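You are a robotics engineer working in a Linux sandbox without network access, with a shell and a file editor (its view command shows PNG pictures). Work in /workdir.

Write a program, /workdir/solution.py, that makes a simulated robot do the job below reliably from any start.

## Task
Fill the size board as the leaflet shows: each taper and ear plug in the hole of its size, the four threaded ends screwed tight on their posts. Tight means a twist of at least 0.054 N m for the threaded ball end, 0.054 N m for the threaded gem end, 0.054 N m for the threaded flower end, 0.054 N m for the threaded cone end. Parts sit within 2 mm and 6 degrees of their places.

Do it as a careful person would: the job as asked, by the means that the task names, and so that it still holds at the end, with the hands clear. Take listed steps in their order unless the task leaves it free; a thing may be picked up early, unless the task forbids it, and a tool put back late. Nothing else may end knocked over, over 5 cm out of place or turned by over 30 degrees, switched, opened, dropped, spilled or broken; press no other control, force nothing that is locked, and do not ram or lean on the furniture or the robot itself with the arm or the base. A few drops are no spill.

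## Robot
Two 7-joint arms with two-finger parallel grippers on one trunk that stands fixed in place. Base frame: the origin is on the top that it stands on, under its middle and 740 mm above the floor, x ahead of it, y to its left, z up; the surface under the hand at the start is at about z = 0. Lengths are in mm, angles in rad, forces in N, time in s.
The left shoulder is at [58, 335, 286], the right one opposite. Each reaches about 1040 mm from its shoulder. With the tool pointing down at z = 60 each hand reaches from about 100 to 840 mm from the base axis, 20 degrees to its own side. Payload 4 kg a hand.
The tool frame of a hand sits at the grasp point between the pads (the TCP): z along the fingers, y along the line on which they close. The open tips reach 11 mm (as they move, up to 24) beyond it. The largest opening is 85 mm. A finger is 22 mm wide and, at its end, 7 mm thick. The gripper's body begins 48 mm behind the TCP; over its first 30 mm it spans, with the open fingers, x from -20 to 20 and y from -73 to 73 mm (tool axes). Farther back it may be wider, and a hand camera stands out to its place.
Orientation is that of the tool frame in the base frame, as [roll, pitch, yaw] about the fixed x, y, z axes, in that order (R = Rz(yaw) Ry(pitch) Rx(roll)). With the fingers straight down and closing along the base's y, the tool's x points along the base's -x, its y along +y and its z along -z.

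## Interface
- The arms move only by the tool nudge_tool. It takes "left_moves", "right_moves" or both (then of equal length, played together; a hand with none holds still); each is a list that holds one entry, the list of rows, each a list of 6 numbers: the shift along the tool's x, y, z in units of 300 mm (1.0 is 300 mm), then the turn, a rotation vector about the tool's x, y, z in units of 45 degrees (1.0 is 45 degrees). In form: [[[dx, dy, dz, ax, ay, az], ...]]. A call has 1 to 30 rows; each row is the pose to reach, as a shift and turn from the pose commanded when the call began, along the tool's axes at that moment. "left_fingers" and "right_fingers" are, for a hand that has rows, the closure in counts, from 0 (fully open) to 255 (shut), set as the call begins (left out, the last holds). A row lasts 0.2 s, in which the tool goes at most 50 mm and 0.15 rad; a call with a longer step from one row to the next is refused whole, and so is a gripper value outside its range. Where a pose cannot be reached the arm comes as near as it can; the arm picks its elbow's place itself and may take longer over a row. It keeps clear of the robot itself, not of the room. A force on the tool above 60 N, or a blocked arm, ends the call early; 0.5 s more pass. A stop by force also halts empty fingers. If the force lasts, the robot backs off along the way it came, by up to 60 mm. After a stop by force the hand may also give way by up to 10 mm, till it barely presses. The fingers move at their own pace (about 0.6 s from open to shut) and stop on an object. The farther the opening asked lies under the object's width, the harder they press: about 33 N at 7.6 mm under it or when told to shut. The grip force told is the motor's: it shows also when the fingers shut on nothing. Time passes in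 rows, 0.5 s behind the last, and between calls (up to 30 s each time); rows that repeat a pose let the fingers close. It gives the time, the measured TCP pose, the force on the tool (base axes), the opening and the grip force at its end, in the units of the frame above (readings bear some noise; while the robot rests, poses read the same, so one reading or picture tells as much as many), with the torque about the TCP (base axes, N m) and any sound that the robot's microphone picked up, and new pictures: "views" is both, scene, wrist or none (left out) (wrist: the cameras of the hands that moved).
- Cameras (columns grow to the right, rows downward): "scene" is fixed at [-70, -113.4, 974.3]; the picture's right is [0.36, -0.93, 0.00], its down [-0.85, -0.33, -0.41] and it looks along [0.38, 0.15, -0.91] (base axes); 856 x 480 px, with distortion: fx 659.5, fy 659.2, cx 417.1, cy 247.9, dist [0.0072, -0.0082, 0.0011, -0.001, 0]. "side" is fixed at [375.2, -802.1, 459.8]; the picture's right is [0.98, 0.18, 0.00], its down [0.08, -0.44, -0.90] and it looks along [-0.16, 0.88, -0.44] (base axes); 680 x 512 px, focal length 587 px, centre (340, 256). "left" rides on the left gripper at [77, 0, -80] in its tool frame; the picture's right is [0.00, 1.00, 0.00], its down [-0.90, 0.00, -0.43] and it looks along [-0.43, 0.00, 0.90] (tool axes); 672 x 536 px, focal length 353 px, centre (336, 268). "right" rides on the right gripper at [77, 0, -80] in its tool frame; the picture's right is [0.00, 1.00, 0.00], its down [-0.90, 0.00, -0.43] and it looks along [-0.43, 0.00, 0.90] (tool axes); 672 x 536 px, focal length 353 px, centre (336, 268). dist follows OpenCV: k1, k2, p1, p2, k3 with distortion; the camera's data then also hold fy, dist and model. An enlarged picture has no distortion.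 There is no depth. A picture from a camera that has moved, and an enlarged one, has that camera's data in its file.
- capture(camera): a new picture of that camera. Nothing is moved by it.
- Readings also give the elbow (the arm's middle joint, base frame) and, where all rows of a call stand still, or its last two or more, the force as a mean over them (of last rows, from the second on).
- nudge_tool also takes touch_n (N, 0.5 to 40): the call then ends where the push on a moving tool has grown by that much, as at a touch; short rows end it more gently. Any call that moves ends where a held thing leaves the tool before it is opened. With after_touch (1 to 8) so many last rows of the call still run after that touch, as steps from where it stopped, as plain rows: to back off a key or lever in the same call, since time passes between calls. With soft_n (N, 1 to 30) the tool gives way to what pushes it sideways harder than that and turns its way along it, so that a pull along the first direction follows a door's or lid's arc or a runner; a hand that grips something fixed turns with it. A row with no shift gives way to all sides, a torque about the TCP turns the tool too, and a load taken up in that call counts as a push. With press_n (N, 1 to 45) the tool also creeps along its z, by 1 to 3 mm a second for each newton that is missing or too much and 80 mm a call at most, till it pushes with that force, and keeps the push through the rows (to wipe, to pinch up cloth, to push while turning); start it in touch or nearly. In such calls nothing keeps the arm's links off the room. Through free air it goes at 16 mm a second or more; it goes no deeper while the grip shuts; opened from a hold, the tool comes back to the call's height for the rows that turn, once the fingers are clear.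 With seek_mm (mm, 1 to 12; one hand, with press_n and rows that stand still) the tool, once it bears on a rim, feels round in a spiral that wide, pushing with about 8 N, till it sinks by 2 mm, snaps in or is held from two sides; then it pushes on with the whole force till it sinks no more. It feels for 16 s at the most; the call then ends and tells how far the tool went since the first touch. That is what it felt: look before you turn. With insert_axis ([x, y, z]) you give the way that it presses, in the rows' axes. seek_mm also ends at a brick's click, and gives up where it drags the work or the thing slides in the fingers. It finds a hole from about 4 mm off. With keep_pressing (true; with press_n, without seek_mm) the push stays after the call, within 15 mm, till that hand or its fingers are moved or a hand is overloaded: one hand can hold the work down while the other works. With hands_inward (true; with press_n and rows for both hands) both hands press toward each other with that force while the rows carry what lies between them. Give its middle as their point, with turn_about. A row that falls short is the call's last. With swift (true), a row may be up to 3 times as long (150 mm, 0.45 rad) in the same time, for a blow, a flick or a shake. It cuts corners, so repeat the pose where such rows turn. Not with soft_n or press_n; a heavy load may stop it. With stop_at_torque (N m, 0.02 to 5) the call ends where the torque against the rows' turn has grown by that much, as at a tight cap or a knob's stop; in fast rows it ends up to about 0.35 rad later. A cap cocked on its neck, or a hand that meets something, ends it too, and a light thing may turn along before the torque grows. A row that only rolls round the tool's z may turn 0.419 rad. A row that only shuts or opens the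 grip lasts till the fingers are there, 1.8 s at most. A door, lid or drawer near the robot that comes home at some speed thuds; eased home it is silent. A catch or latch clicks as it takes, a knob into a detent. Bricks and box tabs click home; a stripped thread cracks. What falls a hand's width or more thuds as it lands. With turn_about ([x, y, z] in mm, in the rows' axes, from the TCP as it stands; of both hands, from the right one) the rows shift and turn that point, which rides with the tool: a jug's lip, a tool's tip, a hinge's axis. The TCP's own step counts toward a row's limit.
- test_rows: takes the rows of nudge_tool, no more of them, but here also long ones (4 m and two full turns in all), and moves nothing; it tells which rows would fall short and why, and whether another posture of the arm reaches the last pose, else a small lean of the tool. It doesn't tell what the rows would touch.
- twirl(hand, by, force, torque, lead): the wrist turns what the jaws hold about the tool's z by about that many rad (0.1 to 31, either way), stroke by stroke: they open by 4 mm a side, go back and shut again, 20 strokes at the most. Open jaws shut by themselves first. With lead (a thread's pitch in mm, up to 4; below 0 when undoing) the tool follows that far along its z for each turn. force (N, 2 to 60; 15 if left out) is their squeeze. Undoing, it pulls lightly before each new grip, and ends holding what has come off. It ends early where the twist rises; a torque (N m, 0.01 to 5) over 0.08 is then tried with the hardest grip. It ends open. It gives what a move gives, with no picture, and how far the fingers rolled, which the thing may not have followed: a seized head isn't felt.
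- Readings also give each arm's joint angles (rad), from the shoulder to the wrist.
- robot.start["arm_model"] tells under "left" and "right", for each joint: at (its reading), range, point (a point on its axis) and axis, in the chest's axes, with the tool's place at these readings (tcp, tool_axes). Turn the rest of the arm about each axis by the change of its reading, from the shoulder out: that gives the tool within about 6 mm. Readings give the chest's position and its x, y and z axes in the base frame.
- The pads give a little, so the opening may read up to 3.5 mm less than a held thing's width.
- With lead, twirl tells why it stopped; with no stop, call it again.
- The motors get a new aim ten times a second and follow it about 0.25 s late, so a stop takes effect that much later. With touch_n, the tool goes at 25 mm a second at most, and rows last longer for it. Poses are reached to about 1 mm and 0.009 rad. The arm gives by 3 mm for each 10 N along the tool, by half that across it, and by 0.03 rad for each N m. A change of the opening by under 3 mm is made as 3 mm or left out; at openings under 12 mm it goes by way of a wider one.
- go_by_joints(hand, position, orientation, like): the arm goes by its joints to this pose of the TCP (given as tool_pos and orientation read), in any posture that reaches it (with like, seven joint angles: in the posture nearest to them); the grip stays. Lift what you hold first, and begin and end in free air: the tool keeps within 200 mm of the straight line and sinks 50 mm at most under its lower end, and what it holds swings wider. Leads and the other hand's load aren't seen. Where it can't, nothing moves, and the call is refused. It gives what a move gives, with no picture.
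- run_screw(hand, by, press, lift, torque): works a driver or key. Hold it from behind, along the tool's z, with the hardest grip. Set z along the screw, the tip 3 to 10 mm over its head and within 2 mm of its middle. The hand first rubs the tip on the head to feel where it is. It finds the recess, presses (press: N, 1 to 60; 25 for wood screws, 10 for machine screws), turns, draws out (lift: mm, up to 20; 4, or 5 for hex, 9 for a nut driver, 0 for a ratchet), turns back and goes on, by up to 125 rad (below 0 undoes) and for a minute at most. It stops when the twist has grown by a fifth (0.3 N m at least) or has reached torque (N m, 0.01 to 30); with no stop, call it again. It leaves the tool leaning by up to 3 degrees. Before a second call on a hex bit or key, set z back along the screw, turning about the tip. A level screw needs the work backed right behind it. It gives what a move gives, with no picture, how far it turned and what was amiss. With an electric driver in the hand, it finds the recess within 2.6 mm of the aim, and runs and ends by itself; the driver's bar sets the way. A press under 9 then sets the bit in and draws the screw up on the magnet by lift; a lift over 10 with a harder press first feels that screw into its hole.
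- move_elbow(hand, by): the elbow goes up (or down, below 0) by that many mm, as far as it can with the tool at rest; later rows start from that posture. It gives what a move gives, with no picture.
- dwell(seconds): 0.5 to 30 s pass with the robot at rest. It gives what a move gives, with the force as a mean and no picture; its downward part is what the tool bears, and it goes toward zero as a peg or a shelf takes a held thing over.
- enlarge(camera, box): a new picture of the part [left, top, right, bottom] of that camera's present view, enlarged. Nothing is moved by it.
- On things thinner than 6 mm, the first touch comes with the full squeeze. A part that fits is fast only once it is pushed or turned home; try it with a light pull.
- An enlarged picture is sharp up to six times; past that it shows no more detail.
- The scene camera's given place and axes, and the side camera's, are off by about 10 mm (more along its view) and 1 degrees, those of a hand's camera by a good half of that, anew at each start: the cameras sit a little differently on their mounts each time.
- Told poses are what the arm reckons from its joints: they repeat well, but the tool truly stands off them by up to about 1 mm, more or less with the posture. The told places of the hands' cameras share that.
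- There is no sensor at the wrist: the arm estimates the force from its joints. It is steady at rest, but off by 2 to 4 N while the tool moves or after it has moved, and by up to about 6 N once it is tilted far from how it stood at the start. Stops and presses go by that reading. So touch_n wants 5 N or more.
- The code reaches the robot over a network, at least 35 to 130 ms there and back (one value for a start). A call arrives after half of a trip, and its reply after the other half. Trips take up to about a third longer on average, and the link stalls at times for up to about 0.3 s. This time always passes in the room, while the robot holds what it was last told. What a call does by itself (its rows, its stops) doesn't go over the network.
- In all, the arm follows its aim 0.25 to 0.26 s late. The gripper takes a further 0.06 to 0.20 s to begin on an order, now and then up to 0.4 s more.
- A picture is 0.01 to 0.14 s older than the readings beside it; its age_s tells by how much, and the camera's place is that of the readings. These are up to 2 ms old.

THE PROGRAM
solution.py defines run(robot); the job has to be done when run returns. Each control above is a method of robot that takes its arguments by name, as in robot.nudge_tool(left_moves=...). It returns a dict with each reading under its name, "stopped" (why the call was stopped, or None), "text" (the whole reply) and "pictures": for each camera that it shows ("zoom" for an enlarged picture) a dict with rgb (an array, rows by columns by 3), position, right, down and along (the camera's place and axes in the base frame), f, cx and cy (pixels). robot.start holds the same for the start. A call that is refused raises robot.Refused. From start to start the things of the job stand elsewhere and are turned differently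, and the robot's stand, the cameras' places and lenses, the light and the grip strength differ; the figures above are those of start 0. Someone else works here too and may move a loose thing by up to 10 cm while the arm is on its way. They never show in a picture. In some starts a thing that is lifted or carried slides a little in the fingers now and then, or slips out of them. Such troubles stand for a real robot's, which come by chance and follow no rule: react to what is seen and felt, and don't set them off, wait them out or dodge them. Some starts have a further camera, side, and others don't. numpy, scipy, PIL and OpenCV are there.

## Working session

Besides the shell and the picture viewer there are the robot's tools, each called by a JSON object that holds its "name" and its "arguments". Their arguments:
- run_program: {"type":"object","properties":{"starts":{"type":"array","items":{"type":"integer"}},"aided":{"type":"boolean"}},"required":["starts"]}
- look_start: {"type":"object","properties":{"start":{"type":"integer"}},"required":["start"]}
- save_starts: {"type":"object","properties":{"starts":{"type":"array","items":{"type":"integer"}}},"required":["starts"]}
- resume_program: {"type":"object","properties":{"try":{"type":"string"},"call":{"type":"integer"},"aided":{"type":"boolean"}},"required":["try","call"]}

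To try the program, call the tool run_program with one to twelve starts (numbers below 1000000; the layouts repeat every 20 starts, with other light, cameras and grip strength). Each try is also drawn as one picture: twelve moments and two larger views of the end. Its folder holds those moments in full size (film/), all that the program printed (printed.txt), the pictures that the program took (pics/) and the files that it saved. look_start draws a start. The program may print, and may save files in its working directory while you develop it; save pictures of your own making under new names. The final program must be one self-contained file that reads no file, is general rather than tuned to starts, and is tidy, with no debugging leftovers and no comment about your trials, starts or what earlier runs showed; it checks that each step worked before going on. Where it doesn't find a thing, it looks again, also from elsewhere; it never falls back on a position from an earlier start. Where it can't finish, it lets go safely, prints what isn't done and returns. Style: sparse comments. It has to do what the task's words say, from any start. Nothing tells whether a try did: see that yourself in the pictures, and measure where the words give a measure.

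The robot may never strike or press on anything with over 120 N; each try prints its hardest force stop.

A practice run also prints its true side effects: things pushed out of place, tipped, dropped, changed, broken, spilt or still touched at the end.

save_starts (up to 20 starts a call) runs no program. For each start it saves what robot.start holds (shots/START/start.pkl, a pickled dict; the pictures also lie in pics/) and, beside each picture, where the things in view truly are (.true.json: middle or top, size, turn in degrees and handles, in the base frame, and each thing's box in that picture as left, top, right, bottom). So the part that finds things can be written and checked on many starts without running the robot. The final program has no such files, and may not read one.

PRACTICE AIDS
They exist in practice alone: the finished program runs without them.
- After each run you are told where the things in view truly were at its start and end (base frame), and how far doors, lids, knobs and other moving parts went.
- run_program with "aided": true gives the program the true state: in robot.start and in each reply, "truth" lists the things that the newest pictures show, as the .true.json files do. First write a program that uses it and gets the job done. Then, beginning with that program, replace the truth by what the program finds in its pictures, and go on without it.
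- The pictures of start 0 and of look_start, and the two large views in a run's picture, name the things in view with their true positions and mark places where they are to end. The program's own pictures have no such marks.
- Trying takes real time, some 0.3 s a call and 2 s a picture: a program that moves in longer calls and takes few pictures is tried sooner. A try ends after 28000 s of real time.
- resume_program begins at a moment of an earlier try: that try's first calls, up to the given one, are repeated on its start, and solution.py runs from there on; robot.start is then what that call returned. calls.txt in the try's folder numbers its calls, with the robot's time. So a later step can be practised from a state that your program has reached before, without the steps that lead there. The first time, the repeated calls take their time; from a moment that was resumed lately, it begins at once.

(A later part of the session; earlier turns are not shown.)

```bash
cd /workdir; cat src/10_base.py src/20_arm.py
```

```text
"""Fills the size board: the tapers, then the ear plugs, then the threaded ends. Units: mm, rad, N."""
import contextlib
import copy
import functools
import itertools
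from collections import namedtuple

import cv2
import numpy as np
from scipy.ndimage import map_coordinates
from scipy.optimize import least_squares, linear_sum_assignment
from scipy.sparse.csgraph import dijkstra
from scipy.spatial.transform import Rotation

HANDS = ("left", "right")
EX, EY, EZ = np.eye(3)
DOWN = np.diag([-1.0, 1.0, -1.0])
DEG = np.pi / 180


class Setback(Exception):
    """A step didn't work; it may be tried again."""


# ---------------------------------------------------------------- geometry

def norm(v):
    return np.linalg.norm(v, axis=-1)


def unit(v):
    return v / np.maximum(norm(v), 1e-9)[..., None]


def turn(axis, angle):
    k = np.cross(np.eye(3), axis)
    angle = np.asarray(angle, float)[..., None, None]
    return np.eye(3) + np.sin(angle) * k + (1 - np.cos(angle)) * (k @ k)


def from_rotvec(v):
    return Rotation.from_rotvec(v).as_matrix()


def to_rotvec(frame):
    return Rotation.from_matrix(frame).as_rotvec()


def angle_between(a, b):
    return float(np.arccos(np.clip(a @ b, -1, 1)))


def frame_along(axis):
    x = unit(np.cross(EX if abs(axis[0]) < 0.9 else EY, axis))
    return np.stack([x, np.cross(axis, x), axis], -1)


def circle(count):
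    a = np.arange(count) * 2 * np.pi / count
    return np.stack([np.cos(a), np.sin(a), 0 * a], -1)


class Pose(namedtuple("Pose", "p R")):
    """A position and a frame, or arrays of them."""

    def __matmul__(self, other):
        return Pose(self.p + np.einsum("...ij,...j->...i", self.R, other.p), self.R @ other.R)

    def inverse(self):
        return Pose(-np.einsum("...ji,...j->...i", self.R, self.p), np.swapaxes(self.R, -1, -2))

    def apply(self, points):
        origin = self.p if self.p.ndim == 1 else self.p[..., None, :]
        return np.asarray(points, float) @ np.swapaxes(self.R, -1, -2) + origin

    def shifted(self, by):
        return Pose(self.p + by, self.R)

    def pick(self, index):
        return Pose(self.p[index], self.R[index])

    @property
    def axis(self):
        return self.R[..., 2]


def flat_pose(x, y, yaw, z=0.0):
    return Pose(np.array([x, y, z], float), turn(EZ, yaw))


ORIGIN = flat_pose(0, 0, 0)
Solid = namedtuple("Solid", "pose half round")


def box(pose, low, high):
    low, high = np.array(low, float), np.array(high, float)
    return Solid(Pose(pose.apply((low + high) / 2), pose.R), np.abs(high - low) / 2, False)


def cylinder(a, b, radius):
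    a, b = np.array(a, float), np.array(b, float)
    return Solid(Pose((a + b) / 2, frame_along(unit(b - a))), np.array([radius, radius, norm(b - a) / 2]), True)


def clearance(solids, points, radii=0.0, enough=60.0):
    """Gap between each sphere and the nearest solid, up to enough."""
    flat = points.reshape(-1, 3).astype(np.float32)
    gap = np.full(len(flat), np.inf, np.float32)
    reach = enough + np.max(radii)
    low, high = flat.min(0) - reach, flat.max(0) + reach
    for pose, half, is_round in solids:
        extent = np.abs(pose.R) @ half
        if np.any(pose.p + extent < low) or np.any(pose.p - extent > high):
            continue
        x, y, z = np.abs(pose.R.T.astype(np.float32) @ (flat - pose.p.astype(np.float32)).T)
        sides = [np.sqrt(x * x + y * y) - half[0]] if is_round else [x - half[0], y - half[1]]
        sides = np.array(sides + [z - half[2]], np.float32)
        gap = np.minimum(gap, np.sqrt((np.maximum(sides, 0) ** 2).sum(0)) + np.minimum(sides.max(0), 0))
    return np.minimum(gap.reshape(points.shape[:-1]) - radii, enough)
# ---------------------------------------------------------------- the robot's body

MAST = [cylinder([0, 0, 0], [0, 0, 42], 51), cylinder([0, 0, 40], [0, 0, 90], 42),
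        box(ORIGIN, [-112, -27, 86], [68, 27, 106]), cylinder([-3, 0, 105], [-220, 0, 1000], 19)]
PAD_HALF_WIDTH = 11.0
TALLEST = 97.0  # nothing loose on the table stands higher
SWIVELS = np.array([0, 0.25, -0.25, 0.5, -0.5, 0.8, -0.8, 1.1, -1.1])
JOINT_WEIGHTS = np.array([1.0, 1.5, 1.0, 1.5, 0.6, 0.9, 0.35])


def tip_reach(width):
    """How far the fingertips stand out beyond the TCP at this opening."""
    return np.sqrt(57.15 ** 2 - (width / 2 - 4.8) ** 2) - 32.75


def hand_spheres(width):
    """Rows of x, y, z, radius in the tool frame. The radii include a margin."""
    y, tip = width / 2, tip_reach(width)
    half = [(x, y + t, tip, 0.6) for x in (0, 11) for t in (0, 7)]
    half += [(x, y + 3.5, tip - d, 4.3) for x in (2.5, 7.5) for d in (4, 11, 19, 28)]
    half += [(3, y + 9, tip - d, 6) for d in (12, 22)]
    half += [(5, y + 8, tip - 40, 12), (11, (y + 20) / 2, (tip - 120) / 2, 12)]
    half += [(5, (y + 26) * (1 - t) + 60 * t, (tip - 50) * (1 - t) - 70 * t, 14) for t in (0, 0.33, 0.66, 1)]
    half += [(0, 14, -68, 22), (0, 27, -88, 22), (19, 19, -119, 19)]
    spheres = {(sx * a, sy * b, c, r) for a, b, c, r in half for sx in (1, -1) for sy in (1, -1)}
    spheres |= {(-47, b, c, 16) for b in (-8, 8) for c in (-95, -112)}
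    spheres |= {(80, 0, -103, 27), (50, 0, -122, 14)}
    spheres |= {(a, b, -158, 20) for a in (42, 68) for b in (-30, 0, 30)}
    spheres |= {(0, 0, -c, 47) for c in (145, 180, 215, 250, 280)}
    return np.array(sorted(spheres))


def euler_zyz(frame, sign):
    return (np.arctan2(sign * frame[..., 1, 2], sign * frame[..., 0, 2]),
            np.arccos(np.clip(frame[..., 2, 2], -1, 1)) * sign,
            np.arctan2(sign * frame[..., 2, 1], -sign * frame[..., 2, 0]))


class Chain:
    """Kinematics of one arm, from the model that the robot tells."""

    def __init__(self, start, hand):
        model = start["arm_model"][hand]
        chest = Pose(np.array(start["chest position"]), np.array(start["chest axes"]).T)
        self.limits = np.array(model["range"])
        self.points = chest.apply(model["point"])
        self.axes = unit(np.array(model["axis"]) @ chest.R.T)
        self.tool = chest @ Pose(np.array(model["tcp"]), np.array(model["tool_axes"]).T)
        self.tool, self.points, self.axes = self.forward(-np.array(model["at"]))
        self.signs = np.sign(self.axes[np.arange(7), [2, 1, 2, 1, 2, 1, 2]])
        heights = self.points[:, 2]
        self.upper, self.fore = heights[3] - heights[1], heights[5] - heights[3]
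        self.wrist = self.tool.p[2] - heights[5]
        self.shoulder = np.r_[self.points[0, :2], heights[1]]
        self.column = cylinder(self.shoulder * [1, 1, 0], self.shoulder + 45 * EZ, 48)

    def forward(self, q):
        frame, shift = np.eye(3), np.zeros(q.shape[:-1] + (3,))
        points, axes = [], []
        for i in range(7):
            points.append(frame @ self.points[i] + shift)
            axes.append(frame @ self.axes[i] + 0 * shift)
            frame = frame @ turn(self.axes[i], q[..., i])
            shift = points[-1] - frame @ self.points[i]
        return Pose(shift, frame) @ self.tool, np.stack(points, -2), np.stack(axes, -2)

    def _ideal_inverse(self, p, frame, swivel, flips):
        to_wrist = p - self.wrist * frame[..., 2] - self.shoulder
        u = unit(to_wrist)
        cosine = (norm(to_wrist) ** 2 - self.upper ** 2 - self.fore ** 2) / (2 * self.upper * self.fore)
        bend = np.arccos(np.clip(cosine, -1, 1))
        lift = np.arctan2(self.fore * np.sin(bend), self.upper + self.fore * np.cos(bend))[..., None]
        level = unit(np.cross(EZ, u))
        v = np.cos(swivel)[..., None] * np.cross(u, level) + np.sin(swivel)[..., None] * level
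        z, y = np.cos(lift) * u + np.sin(lift) * v, np.cross(v, u)
        upper = np.stack([np.cross(y, z), y, z], -1)
        wrist = np.swapaxes(upper @ turn(EY, bend), -1, -2) @ frame @ self.tool.R.T
        angles = np.broadcast_arrays(*euler_zyz(upper, flips[0]), bend, *euler_zyz(wrist, flips[1]))
        return np.stack(angles, -1) * self.signs

    def inverse(self, pose, swivel, flips):
        """Joint angles for an elbow swivel and flips of shoulder and wrist, and their margin to the limits."""
        aim = pose.p
        for _ in range(3):
            q = self._ideal_inverse(aim, pose.R, swivel, flips)
            miss = pose.p - self.forward(q)[0].p
            aim = aim + miss
        return q, np.where(norm(miss) < 2, self.margin(q), -1.0)

    def margin(self, q):
        return np.minimum(q - self.limits[:, 0], self.limits[:, 1] - q).min(-1)

    def follow(self, q, pose):
        """The joint angles that the arm comes to when it moves on from q to a pose nearby."""
        for _ in range(5):
            tool, points, axes = self.forward(q)
            twist = to_rotvec((pose.R @ np.swapaxes(tool.R, -1, -2)).reshape(-1, 3, 3)).reshape(tool.p.shape)
            error = np.concatenate([pose.p - tool.p, 300 * twist], -1)
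            jacobian = np.concatenate([np.cross(axes, tool.p[..., None, :] - points), 300 * axes], -1)
            damped = np.swapaxes(jacobian, -1, -2) @ jacobian + 50 * np.eye(6)
            q = q + (jacobian @ np.linalg.solve(damped, error[..., None]))[..., 0]
        return q, np.where(norm(error) < 2, self.margin(q), -1.0)

    def link_spheres(self, q):
        """Spheres along the upper arm and forearm."""
        points = self.forward(q)[1]
        t = np.linspace(0, 1, 7)[1:, None]
        upper = points[..., 1:2, :] * (1 - t[1:]) + points[..., 3:4, :] * t[1:]
        fore = points[..., 3:4, :] * (1 - t) + points[..., 5:6, :] * t
        return np.concatenate([upper, fore], -2), np.array([68.0] * 4 + [75] + [62] * 6)

    def link_solids(self, q):
        tool, points, _ = self.forward(q)
        ends = [points[1], points[3], points[5], tool.apply([0, 0, -100])]
        solids = [cylinder(a - 45 * unit(b - a), b + 45 * unit(b - a), 55) for a, b in zip(ends, ends[1:])]
        return solids + [box(tool, [-60, -75, -170], [100, 75, 25]), self.column]


class Arm:
    """One arm with its gripper and camera: plans and makes its moves."""

    def __init__(self, rig, hand):
        self.rig, self.hand = rig, hand
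        self.chain = Chain(rig.reading, hand)
        self.aim = self.pose
        self.load = np.zeros((0, 4))
        self.camera = Camera(rig.reading["pictures"][hand], self.pose)
        self.home = None

    def read(self, name):
        return np.array(self.rig.reading[f"{self.hand}_{name}"], float)

    @property
    def pose(self):
        return Pose(self.read("tool_pos"), Rotation.from_euler("xyz", self.read("orientation")).as_matrix())

    @property
    def q(self):
        return self.read("joint angles")

    @property
    def width(self):
        return float(self.read("gripper_width"))

    @property
    def other(self):
        return self.rig.arms[HANDS[1 - HANDS.index(self.hand)]]

    def own_solids(self, other_q=None):
        return MAST + self.other.chain.link_solids(self.other.q if other_q is None else other_q)

    def hand_gap(self, poses, solids, spheres, enough=60.0):
        return clearance(solids + [self.chain.column], poses.apply(spheres[:, :3]), spheres[:, 3], enough).min(-1)

    def link_gap(self, q, solids):
        points, radii = self.chain.link_spheres(q)
        fore = clearance([self.chain.column], points[..., -4:, :], radii[-4:]).min(-1)
        return np.minimum(clearance(solids, points, radii).min(-1), fore)

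    def postures(self, poses, solids, near, then=None):
        """The best posture for each pose, with its cost (inf if none); then lists poses to go on to."""
        count = len(poses.p)
        swivel, *flips = (a.ravel() for a in np.meshgrid(SWIVELS, [1, -1], [1, -1]))
        q, margin = self.chain.inverse(poses.pick(np.s_[:, None]), swivel, flips)
        rows, columns = np.nonzero(margin > 0.04)
        best, cost = np.zeros((count, 7)), np.full(count, np.inf)
        if not len(rows):
            return best, cost
        q, margin = q[rows, columns], margin[rows, columns]
        gap = self.link_gap(q, solids)
        for pose in then or []:
            later, later_margin = self.chain.follow(q, pose.pick(rows))
            margin, gap = np.minimum(margin, later_margin), np.minimum(gap, self.link_gap(later, solids))
        price = (0.25 * np.abs(q - near) @ JOINT_WEIGHTS + 0.5 * swivel[columns] ** 2
                 + 4 * np.maximum(0.3 - margin, 0) + 0.03 * np.maximum(40 - gap, 0)
                 + 2 * np.maximum(0.25 - np.abs(q[:, 5]), 0) + 0.3 * np.maximum(np.abs(q[:, [2, 4]]) - 1.5, 0).sum(1))
        price[(margin < 0.04) | (gap < 0)] = np.inf
        order = np.argsort(-price)
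        best[rows[order]], cost[rows[order]] = q[order], price[order]
        return best, cost

    def _gap(self, q, solids, spheres):
        return np.minimum(self.hand_gap(self.chain.forward(q)[0], solids, spheres, 30), self.link_gap(q, solids))

    def _stops(self, start, goal, solids, spheres, rng):
        """Postures that a way round may lead through: above both ends, and scattered between them."""
        stops = [self.home.q] if self.home else []
        for q, rise in itertools.product((start, goal), (30, 70, 130, 220)):
            raised, margin = self.chain.follow(q, self.chain.forward(q)[0].shifted(rise * EZ))
            stops += [raised] * bool(margin > 0.03)
        t = rng.uniform(0, 1, (250, 1))
        scattered = start + (goal - start) * t + rng.normal(0, 1, (250, 7)) * rng.uniform(0.05, 0.5, (250, 1))
        stops = np.array(stops + list(scattered[self.chain.margin(scattered) > 0.05]))
        return stops[self._gap(stops, solids, spheres) > 15][:70]

    def route(self, goal, solids, cruise, attempt):
        """Postures to go through, by straight lines in joint space; None if there is no way."""
        start = self.q
        spheres = np.vstack([hand_spheres(self.width), self.load])
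        ends = np.array([start, goal])
        end_poses, end_gaps = self.chain.forward(ends)[0], self._gap(ends, solids, spheres)

        def lowest(poses):
            return (poses.apply(spheres[:, :3])[..., 2] - spheres[:, 3]).min(-1)

        def free(a, b):
            q = np.linspace(a, b, int(np.abs(b - a) @ JOINT_WEIGHTS / 0.035) + 3)
            poses = self.chain.forward(q)[0]
            away = poses.p[:, None] - end_poses.p
            climb = np.minimum((lowest(end_poses) - 4 + norm(away[..., :2])).min(1), cruise)
            needed = np.minimum((end_gaps - 2 + 0.1 * norm(away)).min(1), 12)
            return np.all(lowest(poses) >= climb) and np.all(self._gap(q, solids, spheres) >= needed)

        if attempt == 0 and free(start, goal):
            return [goal]
        nodes = np.vstack([ends, self._stops(start, goal, solids, spheres, np.random.default_rng(attempt))])
        lengths = np.abs(nodes[:, None] - nodes) @ JOINT_WEIGHTS + 0.3
        lengths[0, 1] = lengths[1, 0] = 0
        checked = set()
        for _ in range(200):
            before = dijkstra(lengths, indices=1, return_predecessors=True)[1]
            if before[0] < 0:
                break
            path = [0]
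            while path[-1] != 1:
                path.append(before[path[-1]])
            for a, b in zip(path, path[1:]):
                if (a, b) not in checked and not free(nodes[a], nodes[b]):
                    lengths[a, b] = lengths[b, a] = 0
                    break
                checked.add((a, b))
            else:
                return list(nodes[path[1:]])
        return None

    def travel(self, goal, pose, solids):
        """Goes to the pose, in the posture goal; on the way it keeps above all loose things if it can."""
        solids = solids + self.own_solids()
        for attempt in range(4):
            stops = self.route(goal, solids, TALLEST if attempt < 2 else 0, attempt)
            try:
                for stop in stops or []:
                    pieces = int(np.abs(stop - self.q)[:6].max() / 1.0) + 1
                    for q in np.linspace(self.q, stop, pieces + 1)[1:]:
                        self._go(q, pose if np.allclose(q, goal) else self.chain.forward(q)[0])
                if stops:
                    return
            except self.rig.robot.Refused:
                continue
        raise Setback(f"the {self.hand} arm found no way")

    def _go(self, q, pose):
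        orientation = Rotation.from_matrix(pose.R).as_euler("xyz")
        reply = self.rig.call("go_by_joints", hand=self.hand, position=pose.p.tolist(),
                              orientation=orientation.tolist(), like=q.tolist())
        self.aim = self.pose if reply["stopped"] else pose
        if reply["stopped"]:
            raise Setback(reply["stopped"])

    def nudge(self, rows, **options):
        return self.rig.call("nudge_tool", **{f"{self.hand}_moves": [np.asarray(rows, float).tolist()]}, **options)

    def slide(self, pose, step=12.0, **options):
        """Moves in a straight line. Returns why it stopped short, or None."""
        shift = self.aim.inverse() @ pose
        twist = to_rotvec(shift.R)
        count = min(int(max(norm(shift.p) / step, norm(twist) / 0.1)) + 1, 29)
        shares = np.r_[np.arange(1, count + 1) / count, 1][:, None]
        stopped = self.nudge(shares * np.r_[shift.p / 300, twist / (45 * DEG)], **options)["stopped"]
        miss = norm(self.pose.p - pose.p)
        self.aim = self.pose if stopped or miss > 1.5 else pose
        return stopped or ("the arm fell short" if miss > 5 else None)

    def press(self, force, rows=4, **options):
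        reply = self.nudge(np.zeros((rows, 6)), press_n=force, **options)
        self.aim = self.pose
        return reply

    def fingers(self, width):
        counts = int(np.clip(round((85.1 - width) * 3), 0, 255))
        self.nudge(np.zeros((3, 6)), **{f"{self.hand}_fingers": counts})
        if norm(self.pose.p - self.aim.p) > 1.2:
            self.aim = self.pose

    def look(self, point=None, field=None):
        """A picture: the whole view, or so many mm of it round a point."""
        if self.rig.moving:
            self.rig.call("dwell", seconds=0.5)
        if point is None:
            return View(self, self.rig.robot.capture(camera=self.hand)["pictures"][self.hand])
        part = self.camera.box_around(self.pose.inverse().apply(point), field)
        return View(self, self.rig.robot.enlarge(camera=self.hand, box=part)["pictures"]["zoom"])


class Rig:
    """The robot with its latest readings."""

    def __init__(self, robot):
        self.robot, self.reading, self.moving = robot, robot.start, False
        self.arms = {hand: Arm(self, hand) for hand in HANDS}

    def call(self, name, **arguments):
        self.reading = getattr(self.robot, name)(**arguments)
        self.moving = name != "dwell"
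        r = self.reading #D
        h = arguments.get("hand") or ("left" if "left_moves" in arguments else "right" if "right_moves" in arguments else getattr(self, "h", "left")); self.h = h #D
        rest = [l for l in r["text"].split("\n") if not l.startswith(("left_", "right_", "chest", "clock", "left joint", "right joint", "hardest", "stops so"))] #D
        opts = {k: v for k, v in arguments.items() if not isinstance(v, list) and k != "hand"} #D
        with open("log.txt", "a") as f: print(round(r["clock"], 1), name, h, opts, r[h + "_tool_pos"], r[h + "_orientation"], "F", r[h + "_contact_force"], "w", r[h + "_gripper_width"], " | ".join(rest)[:300], file=f) #D
        return self.reading
```

```bash
cd /workdir; cat src/30_parts.py src/40_view.py src/50_board.py
```

```text
# ---------------------------------------------------------------- the board and its parts

BOARD_HALF_WIDTH = 112.0
BOARD_STEPS = [(-75, 75, 14), (-30, 75, 20), (26, 75, 28)]  # from x, to x, top; x runs from the posts to the tapers
HOLE_FLOOR, POST_TOP, STUD_TOP, POST_RADIUS = 14.0, 26.0, 32.0, 6.0
RACK = (47, 70, 16)  # half sides, top
SUNK = {16: 4, 20: HOLE_FLOOR, 28: HOLE_FLOOR}  # the levels that have holes, with the holes' floors
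PAD = (80, 80, 9)
LEAFLET = (210, 193, 265)  # half width, depth, height


Colour = namedtuple("Colour", "hue spread saturation")  # degrees; the saturation from which it counts
BLACK = Colour(None, None, None)


class Part:
    """A round part. Its frame lies in the middle of its foot, z along its axis.

    pieces: convex profiles from the foot up, as (height, radius); painted: which of them have the part's colour.
    waist: the heights between which the pads can bear on it. rests: the tilts at which it can rest, in degrees.
    seat: where its foot belongs, in the board's frame; rim: the height at which it meets its hole or stud.
    tips: how far above the foot the fingertips hold it upright. ragged: how far its head departs from a circle.
    """

    def __init__(self, name, family, colour, pieces, waist, rests, seat, rim, tips, painted=(0, 1), ragged=0.0):
        self.name, self.family, self.colour, self.painted = name, family, colour, painted
        self.pieces, self.ragged = [np.array(piece, float) for piece in pieces], ragged
        self.waist, self.rests, self.tips = waist, np.array(rests) * DEG, tips
        self.seat, self.rim = np.array(seat, float), rim
        self.profile = np.vstack(self.pieces)
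        self.height, self.radius = self.profile.max(0)
        self.clouds = [(circle(48) * piece[:, 1, None, None] + EZ * piece[:, :1, None]).reshape(-1, 3)
                       for piece in self.pieces]
        self.middle = self.height / 2 * EZ
        self.pose, self.floor, self.done, self.failed_grasps = None, 0.0, False, []

    @property
    def centre(self):
        return self.pose.apply(self.middle)

    def sag(self, tilt):
        """How far the lowest point lies under the middle of the foot at this tilt."""
        tilt = np.asarray(tilt)[..., None]
        return (self.profile[:, 1] * np.abs(np.sin(tilt)) - self.profile[:, 0] * np.cos(tilt)).max(-1)

    def resting(self, place, tilt, heading):
        """The pose with the middle over place, lying on the level of place."""
        frame = turn(EZ, heading) @ turn(EY, tilt)
        return Pose(place - (frame @ self.middle) * [1, 1, 0] + self.sag(tilt) * EZ, frame)

    def solids(self, pose):
        return [cylinder(*pose.apply(np.outer(piece[[0, -1], 0], EZ)), piece[:, 1].max()) for piece in self.pieces]

    def spheres(self):
        heights = np.linspace(self.radius / 2, self.height - self.radius / 2, int(self.height / 8) + 2)
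        return np.c_[np.outer(heights, EZ), np.full(len(heights), self.radius + 1)]


def make_taper(size, height, colour, y):
    r = size / 2 - 0.1
    pieces = [[(0, r - 1), (1, r), (height / 2, r)],
              [(height / 2, r), (height - 1.5, 0.165 * size), (height, 0.08 * size)]]
    return Part(f"{size} mm taper", "taper", colour, pieces, (22, height / 2), [0, 90], (51, y, HOLE_FLOOR), 28, 21)


def make_plug(size, colour, y):
    r = size / 2 - 0.1
    pieces = [[(0, r - 1), (1, r), (14.8, r)],
              [(14.8, r), (17.3, r + 1.1), (17.9, r + 1.1), (19.2, 0.75 * r), (20, 0.3 * r)]]
    return Part(f"{size} mm ear plug", "plug", colour, pieces, (17.3, 17.9), [0, 86, 180], (4, y, HOLE_FLOOR), 20, 10)


def make_end(name, colour, head, waist, rests, y, **looks):
    pieces = [[(0, 6.6), (0.5, 7.05), (head[0][0][0], 7.05)], *head]
    return Part(f"threaded {name} end", "end", colour, pieces, waist, rests, (-55, y, POST_TOP), STUD_TOP, 2, **looks)


def leaflet_parts():
    """The parts in the leaflet's order, with the colours that it gives them."""
    sizes, rows = (12, 14, 16, 18, 20), (84, 42, 0, -42, -84)
    tapers = [Colour(42, 9, 0.66), Colour(346, 22, 0.52), Colour(277, 24, 0.5), Colour(215, 15, 0.55), Colour(164, 17, 0.55)]
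    plugs = [Colour(5, 13, 0.55), Colour(23, 9, 0.66), Colour(140, 20, 0.38), Colour(42, 9, 0.6), Colour(225, 17, 0.42)]
    ball = [[(14.5 + 7.5 * np.sin(a), 7.5 * np.cos(a)) for a in np.linspace(-47, 85, 9) * DEG]]
    gem = [[(8.7, 7.7), (11.8, 7.7), (16, 4.8)]]
    flower = [[(8, 8.6), (12, 8.6)], [(12, 3.0), (13, 2.7), (13.9, 1.6), (14.3, 0.3)]]
    cone = [[(9, 6.7), (21.7, 1.2)]]
    return ([make_taper(*a) for a in zip(sizes, (65, 68.3, 71.5, 74.8, 78), tapers, rows)]
            + [make_plug(*a) for a in zip(sizes, plugs, rows)]
            + [make_end("ball", Colour(39, 9, 0.52), ball, (14, 15), [0, 88], 75),
               make_end("gem", Colour(269, 20, 0.28), gem, (8.7, 11.8), [0, 86, 125, 180], 25, painted=[1], ragged=0.3),
               make_end("flower", Colour(340, 20, 0.25), flower, (8.5, 11.5), [0, 74, 162], -25, painted=[1], ragged=1.6),
               make_end("cone", BLACK, cone, (0.5, 9), [0, 89, 114], -75)])
# ---------------------------------------------------------------- pictures

class Camera:
    """A hand camera: where it sits on the tool, and how it shows wood and white."""

    def __init__(self, picture, tool):
        axes = np.stack([picture["right"], picture["down"], picture["along"]], 1)
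        self.told = tool.inverse() @ Pose(np.array(picture["position"]), Rotation.from_matrix(axes).as_matrix())
        self.mount = self.told
        self.f, self.centre = picture["f"], np.array([picture["cx"], picture["cy"]])
        self.wood = self.white = None

    def box_around(self, point, field):
        """The part of the picture that spans so many mm at a point of the tool frame."""
        x, y, z = self.mount.inverse().apply(point)
        half = np.clip(field / 2 * self.f / z, self.centre[1] / 6, self.centre[1]) * self.centre / self.centre[1]
        middle = np.clip(self.centre + self.f * np.array([x, y]) / z, half, 2 * self.centre - half)
        return np.r_[middle - half, middle + half].tolist()


def solid_points(solid):
    steps = np.linspace(-1, 1, 9)
    rim = circle(16) if solid.round else np.array([(x, y, 0) for x in steps for y in steps])
    return solid.pose.apply((rim + steps[:, None, None] * EZ).reshape(-1, 3) * solid.half)


def finger_solids(tool, width):
    y, tip = width / 2, tip_reach(width)
    solids = [box(tool, [-21, -75, -100], [21, 75, -46])]
    for side in (1, -1):
        solids += [box(tool, [-12, side * (y - 1), tip + 1], [12, side * (y + 9), tip - 38]),
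                   box(tool, [-12, side * y, tip - 6], [12, side * (y + 15), tip - 38]),
                   box(tool, [-18, side * (y - 3), tip - 34], [18, side * (y + 38), -50])]
    return solids


def sample(image, pixels):
    """Interpolates an image with channels at pixels of any shape."""
    where = [pixels[..., 1], pixels[..., 0]]
    return np.stack([map_coordinates(image[..., c], where, order=1, mode="nearest") for c in range(image.shape[2])], -1)


class View:
    """A picture of a hand camera, with the state of the robot when it was taken."""

    def __init__(self, arm, picture):
        self.camera, self.tool = arm.camera, arm.pose
        self.rgb = np.ascontiguousarray(picture["rgb"][..., :3], np.uint8)
        self.f, self.centre = picture["f"], np.array([picture["cx"], picture["cy"]]) - 0.5
        self.size = np.array(self.rgb.shape[1::-1])
        self.level = float(np.percentile(self.rgb.max(-1), 70)) / 255
        self.shown = ~self.covered(arm.own_solids() + [arm.chain.column] + finger_solids(self.tool, arm.width))

    @property
    def eye(self):
        mount = self.camera.mount
        return Pose(self.tool.p + self.tool.R @ mount.p, self.tool.R @ mount.R)

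    def project(self, points, eye=None):
        eye = eye or self.eye
        local = (points - eye.p) @ eye.R
        return self.centre + self.f * local[..., :2] / np.maximum(local[..., 2:], 1.0)

    def scale(self, point):
        """Pixels for each mm at a point."""
        return self.f / max(self.eye.inverse().apply(point)[2], 1.0)

    def ray(self, pixel):
        return self.eye.R @ np.r_[(pixel - self.centre) / self.f, 1]

    def on_level(self, pixel, z):
        ray = self.ray(pixel)
        return self.eye.p + ray * (z - self.eye.p[2]) / min(ray[2], -1e-3)

    def within(self, pixels, mask=None):
        inside = np.all((pixels >= 1) & (pixels <= self.size - 2), -1)
        if mask is None:
            return inside
        x, y = np.moveaxis(np.clip(np.rint(pixels), 0, self.size - 1).astype(int), -1, 0)
        return inside & mask[y, x]

    def covered(self, solids):
        mask, to_eye = np.zeros(self.rgb.shape[:2], np.uint8), self.eye.inverse()
        for solid in solids:
            points = solid_points(solid)
            points = points[to_eye.apply(points)[:, 2] > 8]
            if len(points) > 2:
                cv2.fillConvexPoly(mask, cv2.convexHull(np.clip(self.project(points), -2e4, 2e4).astype(np.int32)), 1)
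        return mask > 0

    def clear(self, solids):
        """Where neither the robot nor these solids hide the view."""
        return self.shown & ~self.covered(solids)

    def patch(self, point, field, scale):
        """The square of so many mm round a point, as a view with so many pixels for each mm."""
        view, zoom, side = copy.copy(self), scale / self.scale(point), int(field * scale)
        shift = side / 2 - zoom * self.project(point)
        source = self.rgb if zoom > 0.8 else cv2.GaussianBlur(self.rgb, (0, 0), 0.4 / zoom)
        warp = np.c_[zoom * np.eye(2), shift]
        view.rgb = cv2.warpAffine(source, warp, (side, side), flags=cv2.INTER_CUBIC, borderMode=cv2.BORDER_REPLICATE)
        view.f, view.centre, view.size = zoom * self.f, zoom * self.centre + shift, np.array([side, side])
        view.shown = cv2.warpAffine(self.shown.astype(np.uint8), warp, (side, side)) > 0
        return view

    def likeness(self, colour, sigma=0.8):
        """How much each pixel looks like the colour, from 0 to 1."""
        balanced = (self.smooth(sigma) / (255 * self.camera.white)).astype(np.float32)
        hue, saturation, value = np.moveaxis(cv2.cvtColor(balanced, cv2.COLOR_RGB2HSV), -1, 0)
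        if colour is BLACK:
            return np.clip((0.42 - value / self.level) / 0.17, 0, 1)
        away = np.abs((hue - colour.hue + 180) % 360 - 180) / colour.spread
        return (np.clip(3 * (1.15 - away), 0, 1) * np.clip(0.5 + (saturation - colour.saturation) / 0.16, 0, 1)
                * np.clip(value / self.level / 0.1 - 1, 0, 1))

    def smooth(self, sigma):
        return cv2.GaussianBlur(self.rgb.astype(np.float32), (0, 0), sigma)

    def tint(self):
        """Log red and log blue over green, and log green."""
        logs = np.log(self.smooth(1.2) + 4)
        return logs[..., [0, 2]] - logs[..., 1:2], logs[..., 1]

    def learn_wood(self):
        tint, light = self.tint()
        warm = self.shown & (tint[..., 0] - tint[..., 1] > 0.28) & (light > 4.2)
        self.camera.wood = np.median(tint[warm], 0)

    def surfaces(self):
        """Channels that tell wood, dark and pale surfaces apart."""
        tint, light = self.tint()
        wood = norm((tint - self.camera.wood) / [0.1, 0.13]) < 1
        level = np.median(light[wood]) if wood.any() else np.median(light)
        dark = light < level - 0.75
        return np.stack([wood & ~dark, dark, ~wood & ~dark], -1).astype(np.float32)


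def edge_offsets(image, pixels, normals, reach, rising=False):
    """How far along each normal the strongest edge lies, and its strength; rising asks for dark to bright."""
    span = np.max(reach, initial=1) + 1
    steps = np.linspace(-span, span, int(4 * span) + 1)
    profile = sample(image, pixels[:, None] + steps[:, None] * normals[:, None])
    change = profile[:, 4:] - profile[:, :-4]
    strength = change.mean(-1) if rising else norm(change)
    peak = (strength * (1 - 0.3 * (steps[2:-2] / np.reshape(reach, (-1, 1))) ** 2)).argmax(1)
    best = strength[np.arange(len(peak)), peak]
    near = np.abs(np.arange(strength.shape[1]) - peak[:, None]) <= 4
    weights = np.maximum(strength - 0.6 * best[:, None], 0) * near + 1e-9
    return (weights * steps[2:-2]).sum(1) / weights.sum(1), best
# ---------------------------------------------------------------- measuring the board

def board_edges(eye, empty):
    """Points on the board's edges as seen from eye, each with the way from its dark to its bright side."""
    points, ways = [], []
    for part in empty:
        is_post = part.family == "end"
        radius, z = (POST_RADIUS, POST_TOP) if is_post else (part.pieces[0][-1, 1] + 0.3, part.rim)
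        points.append(np.r_[part.seat[:2], z] + radius * circle(32))
        ways.append(-circle(32) if is_post else circle(32))
    (front, back, base), (step, _, tread), (riser, _, top) = BOARD_STEPS
    w = BOARD_HALF_WIDTH
    across = [(front, base * (eye[0] > front), -EX), (step, tread, EX), (riser, top, EX), (back + 0.1, top, -EX)]
    lines = [([x, 4 - w, z], [x, w - 4, z], way, 40) for x, z, way in across]
    for s in (1, -1):
        along = [(front, step, base * (s * eye[1] < w), s * EY), (step, riser, tread, -s * EY), (riser, back, top, -s * EY)]
        lines += [([a + 3, s * w, z], [b - 7, s * w, z], way, 20) for a, b, z, way in along]
    for a, b, way, count in lines:
        points.append(np.linspace(a, b, count))
        ways.append(np.tile(way, (count, 1)))
    return np.vstack(points), np.vstack(ways)


class BoardSight:
    """The board's edges in one view."""

    def __init__(self, view, empty, hiding):
        self.view, self.empty = view, empty
        self.grey = cv2.GaussianBlur((view.rgb.mean(-1, dtype=np.float32) / 255) ** 2, (0, 0), 0.7)[..., None]
        self.clear = view.clear(hiding)

    def _expected(self, board):
        points, ways = board_edges(board.inverse().apply(self.view.eye.p), self.empty)
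        pixels = self.view.project(board.apply(points))
        along = self.view.project(board.apply(points + np.cross(EZ, ways))) - pixels
        normals = unit(along[:, ::-1] * [1, -1])
        normals *= np.sign(((self.view.project(board.apply(points + ways)) - pixels) * normals).sum(1))[:, None]
        return points, pixels, normals

    def best_shift(self, board, reach):
        """The shift in the picture, up to reach mm, that lays the edges best on what is seen."""
        _, pixels, normals = self._expected(board)
        reach = int(reach * self.view.scale(board.p)) + 1
        blurred = cv2.GaussianBlur(self.grey, (0, 0), 1 + reach / 15)
        slope = np.stack([cv2.Sobel(blurred, cv2.CV_32F, *d) * self.clear for d in ((1, 0), (0, 1))], -1)
        slope = np.pad(slope / (norm(slope)[..., None] + 0.05), [(reach, reach), (reach, reach), (0, 0)])
        seen, span = self.view.within(pixels), 2 * reach + 1
        score = np.zeros((span, span))
        for (x, y), normal in zip(np.rint(pixels[seen]).astype(int), normals[seen]):
            score += slope[y:y + span, x:x + span] @ normal
        return np.array(np.unravel_index(score.argmax(), score.shape))[::-1] - reach

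    def measure(self, board, reach, shift=0):
        points, pixels, normals = self._expected(board)
        seen = self.view.within(pixels + shift, self.clear)
        points, pixels, normals = points[seen], (pixels + shift)[seen], normals[seen]
        offsets, strength = edge_offsets(self.grey, pixels, normals, max(reach * self.view.scale(board.p), 2), True)
        found = strength > 0.03 * self.view.level ** 2
        self.count = len(points)
        self.points, self.normals = points[found], normals[found]
        self.pixels = pixels[found] + offsets[found, None] * self.normals

    def white(self, board):
        spots = [(x, y, z) for x, z in ((4, 20), (51, 28)) for y in (-63, -21, 21, 63)]
        colours = sample(self.view.smooth(1.5), self.view.project(board.apply(spots)))
        return colours / colours[:, 1:2]

    def misses(self, board, mount):
        """How far each measured edge lies from the model's, in mm."""
        pixels = self.view.project(board.apply(self.points), self.view.tool @ mount)
        return ((pixels - self.pixels) * self.normals).sum(1) / self.view.scale(board.p)


def fit_board(sights, board, slack, cameras=()):
    """Refines the board's pose, and the mounts of these cameras. Also gives the share of edges that fit."""
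    def unpack(x):
        mounts = {camera: camera.told @ Pose(v[:3], from_rotvec(v[3:] / 300))
                  for camera, v in zip(cameras, x[3:].reshape(-1, 6))}
        return board @ flat_pose(x[0], x[1], x[2] / 100), mounts

    def misses(x):
        pose, mounts = unpack(x)
        parts = [s.misses(pose, mounts.get(s.view.camera, s.view.camera.mount)) for s in sights]
        return np.concatenate(parts + [0.01 * x])

    x, pose = np.zeros(3 + 6 * len(cameras)), board
    for stage, reach in enumerate((3.5, 2.5, 1.5, 1.0)):
        for sight in sights:
            sight.measure(pose, reach, sight.best_shift(pose, slack) if stage == 0 else 0)
        x = least_squares(misses, x, loss="cauchy", f_scale=reach / 3).x
        pose, mounts = unpack(x)
        for camera, mount in mounts.items():
            camera.mount = mount
    good = np.sum(np.abs(misses(x)[:-len(x)]) < 0.7)
    return pose, good / max(sum(sight.count for sight in sights), 80)
```

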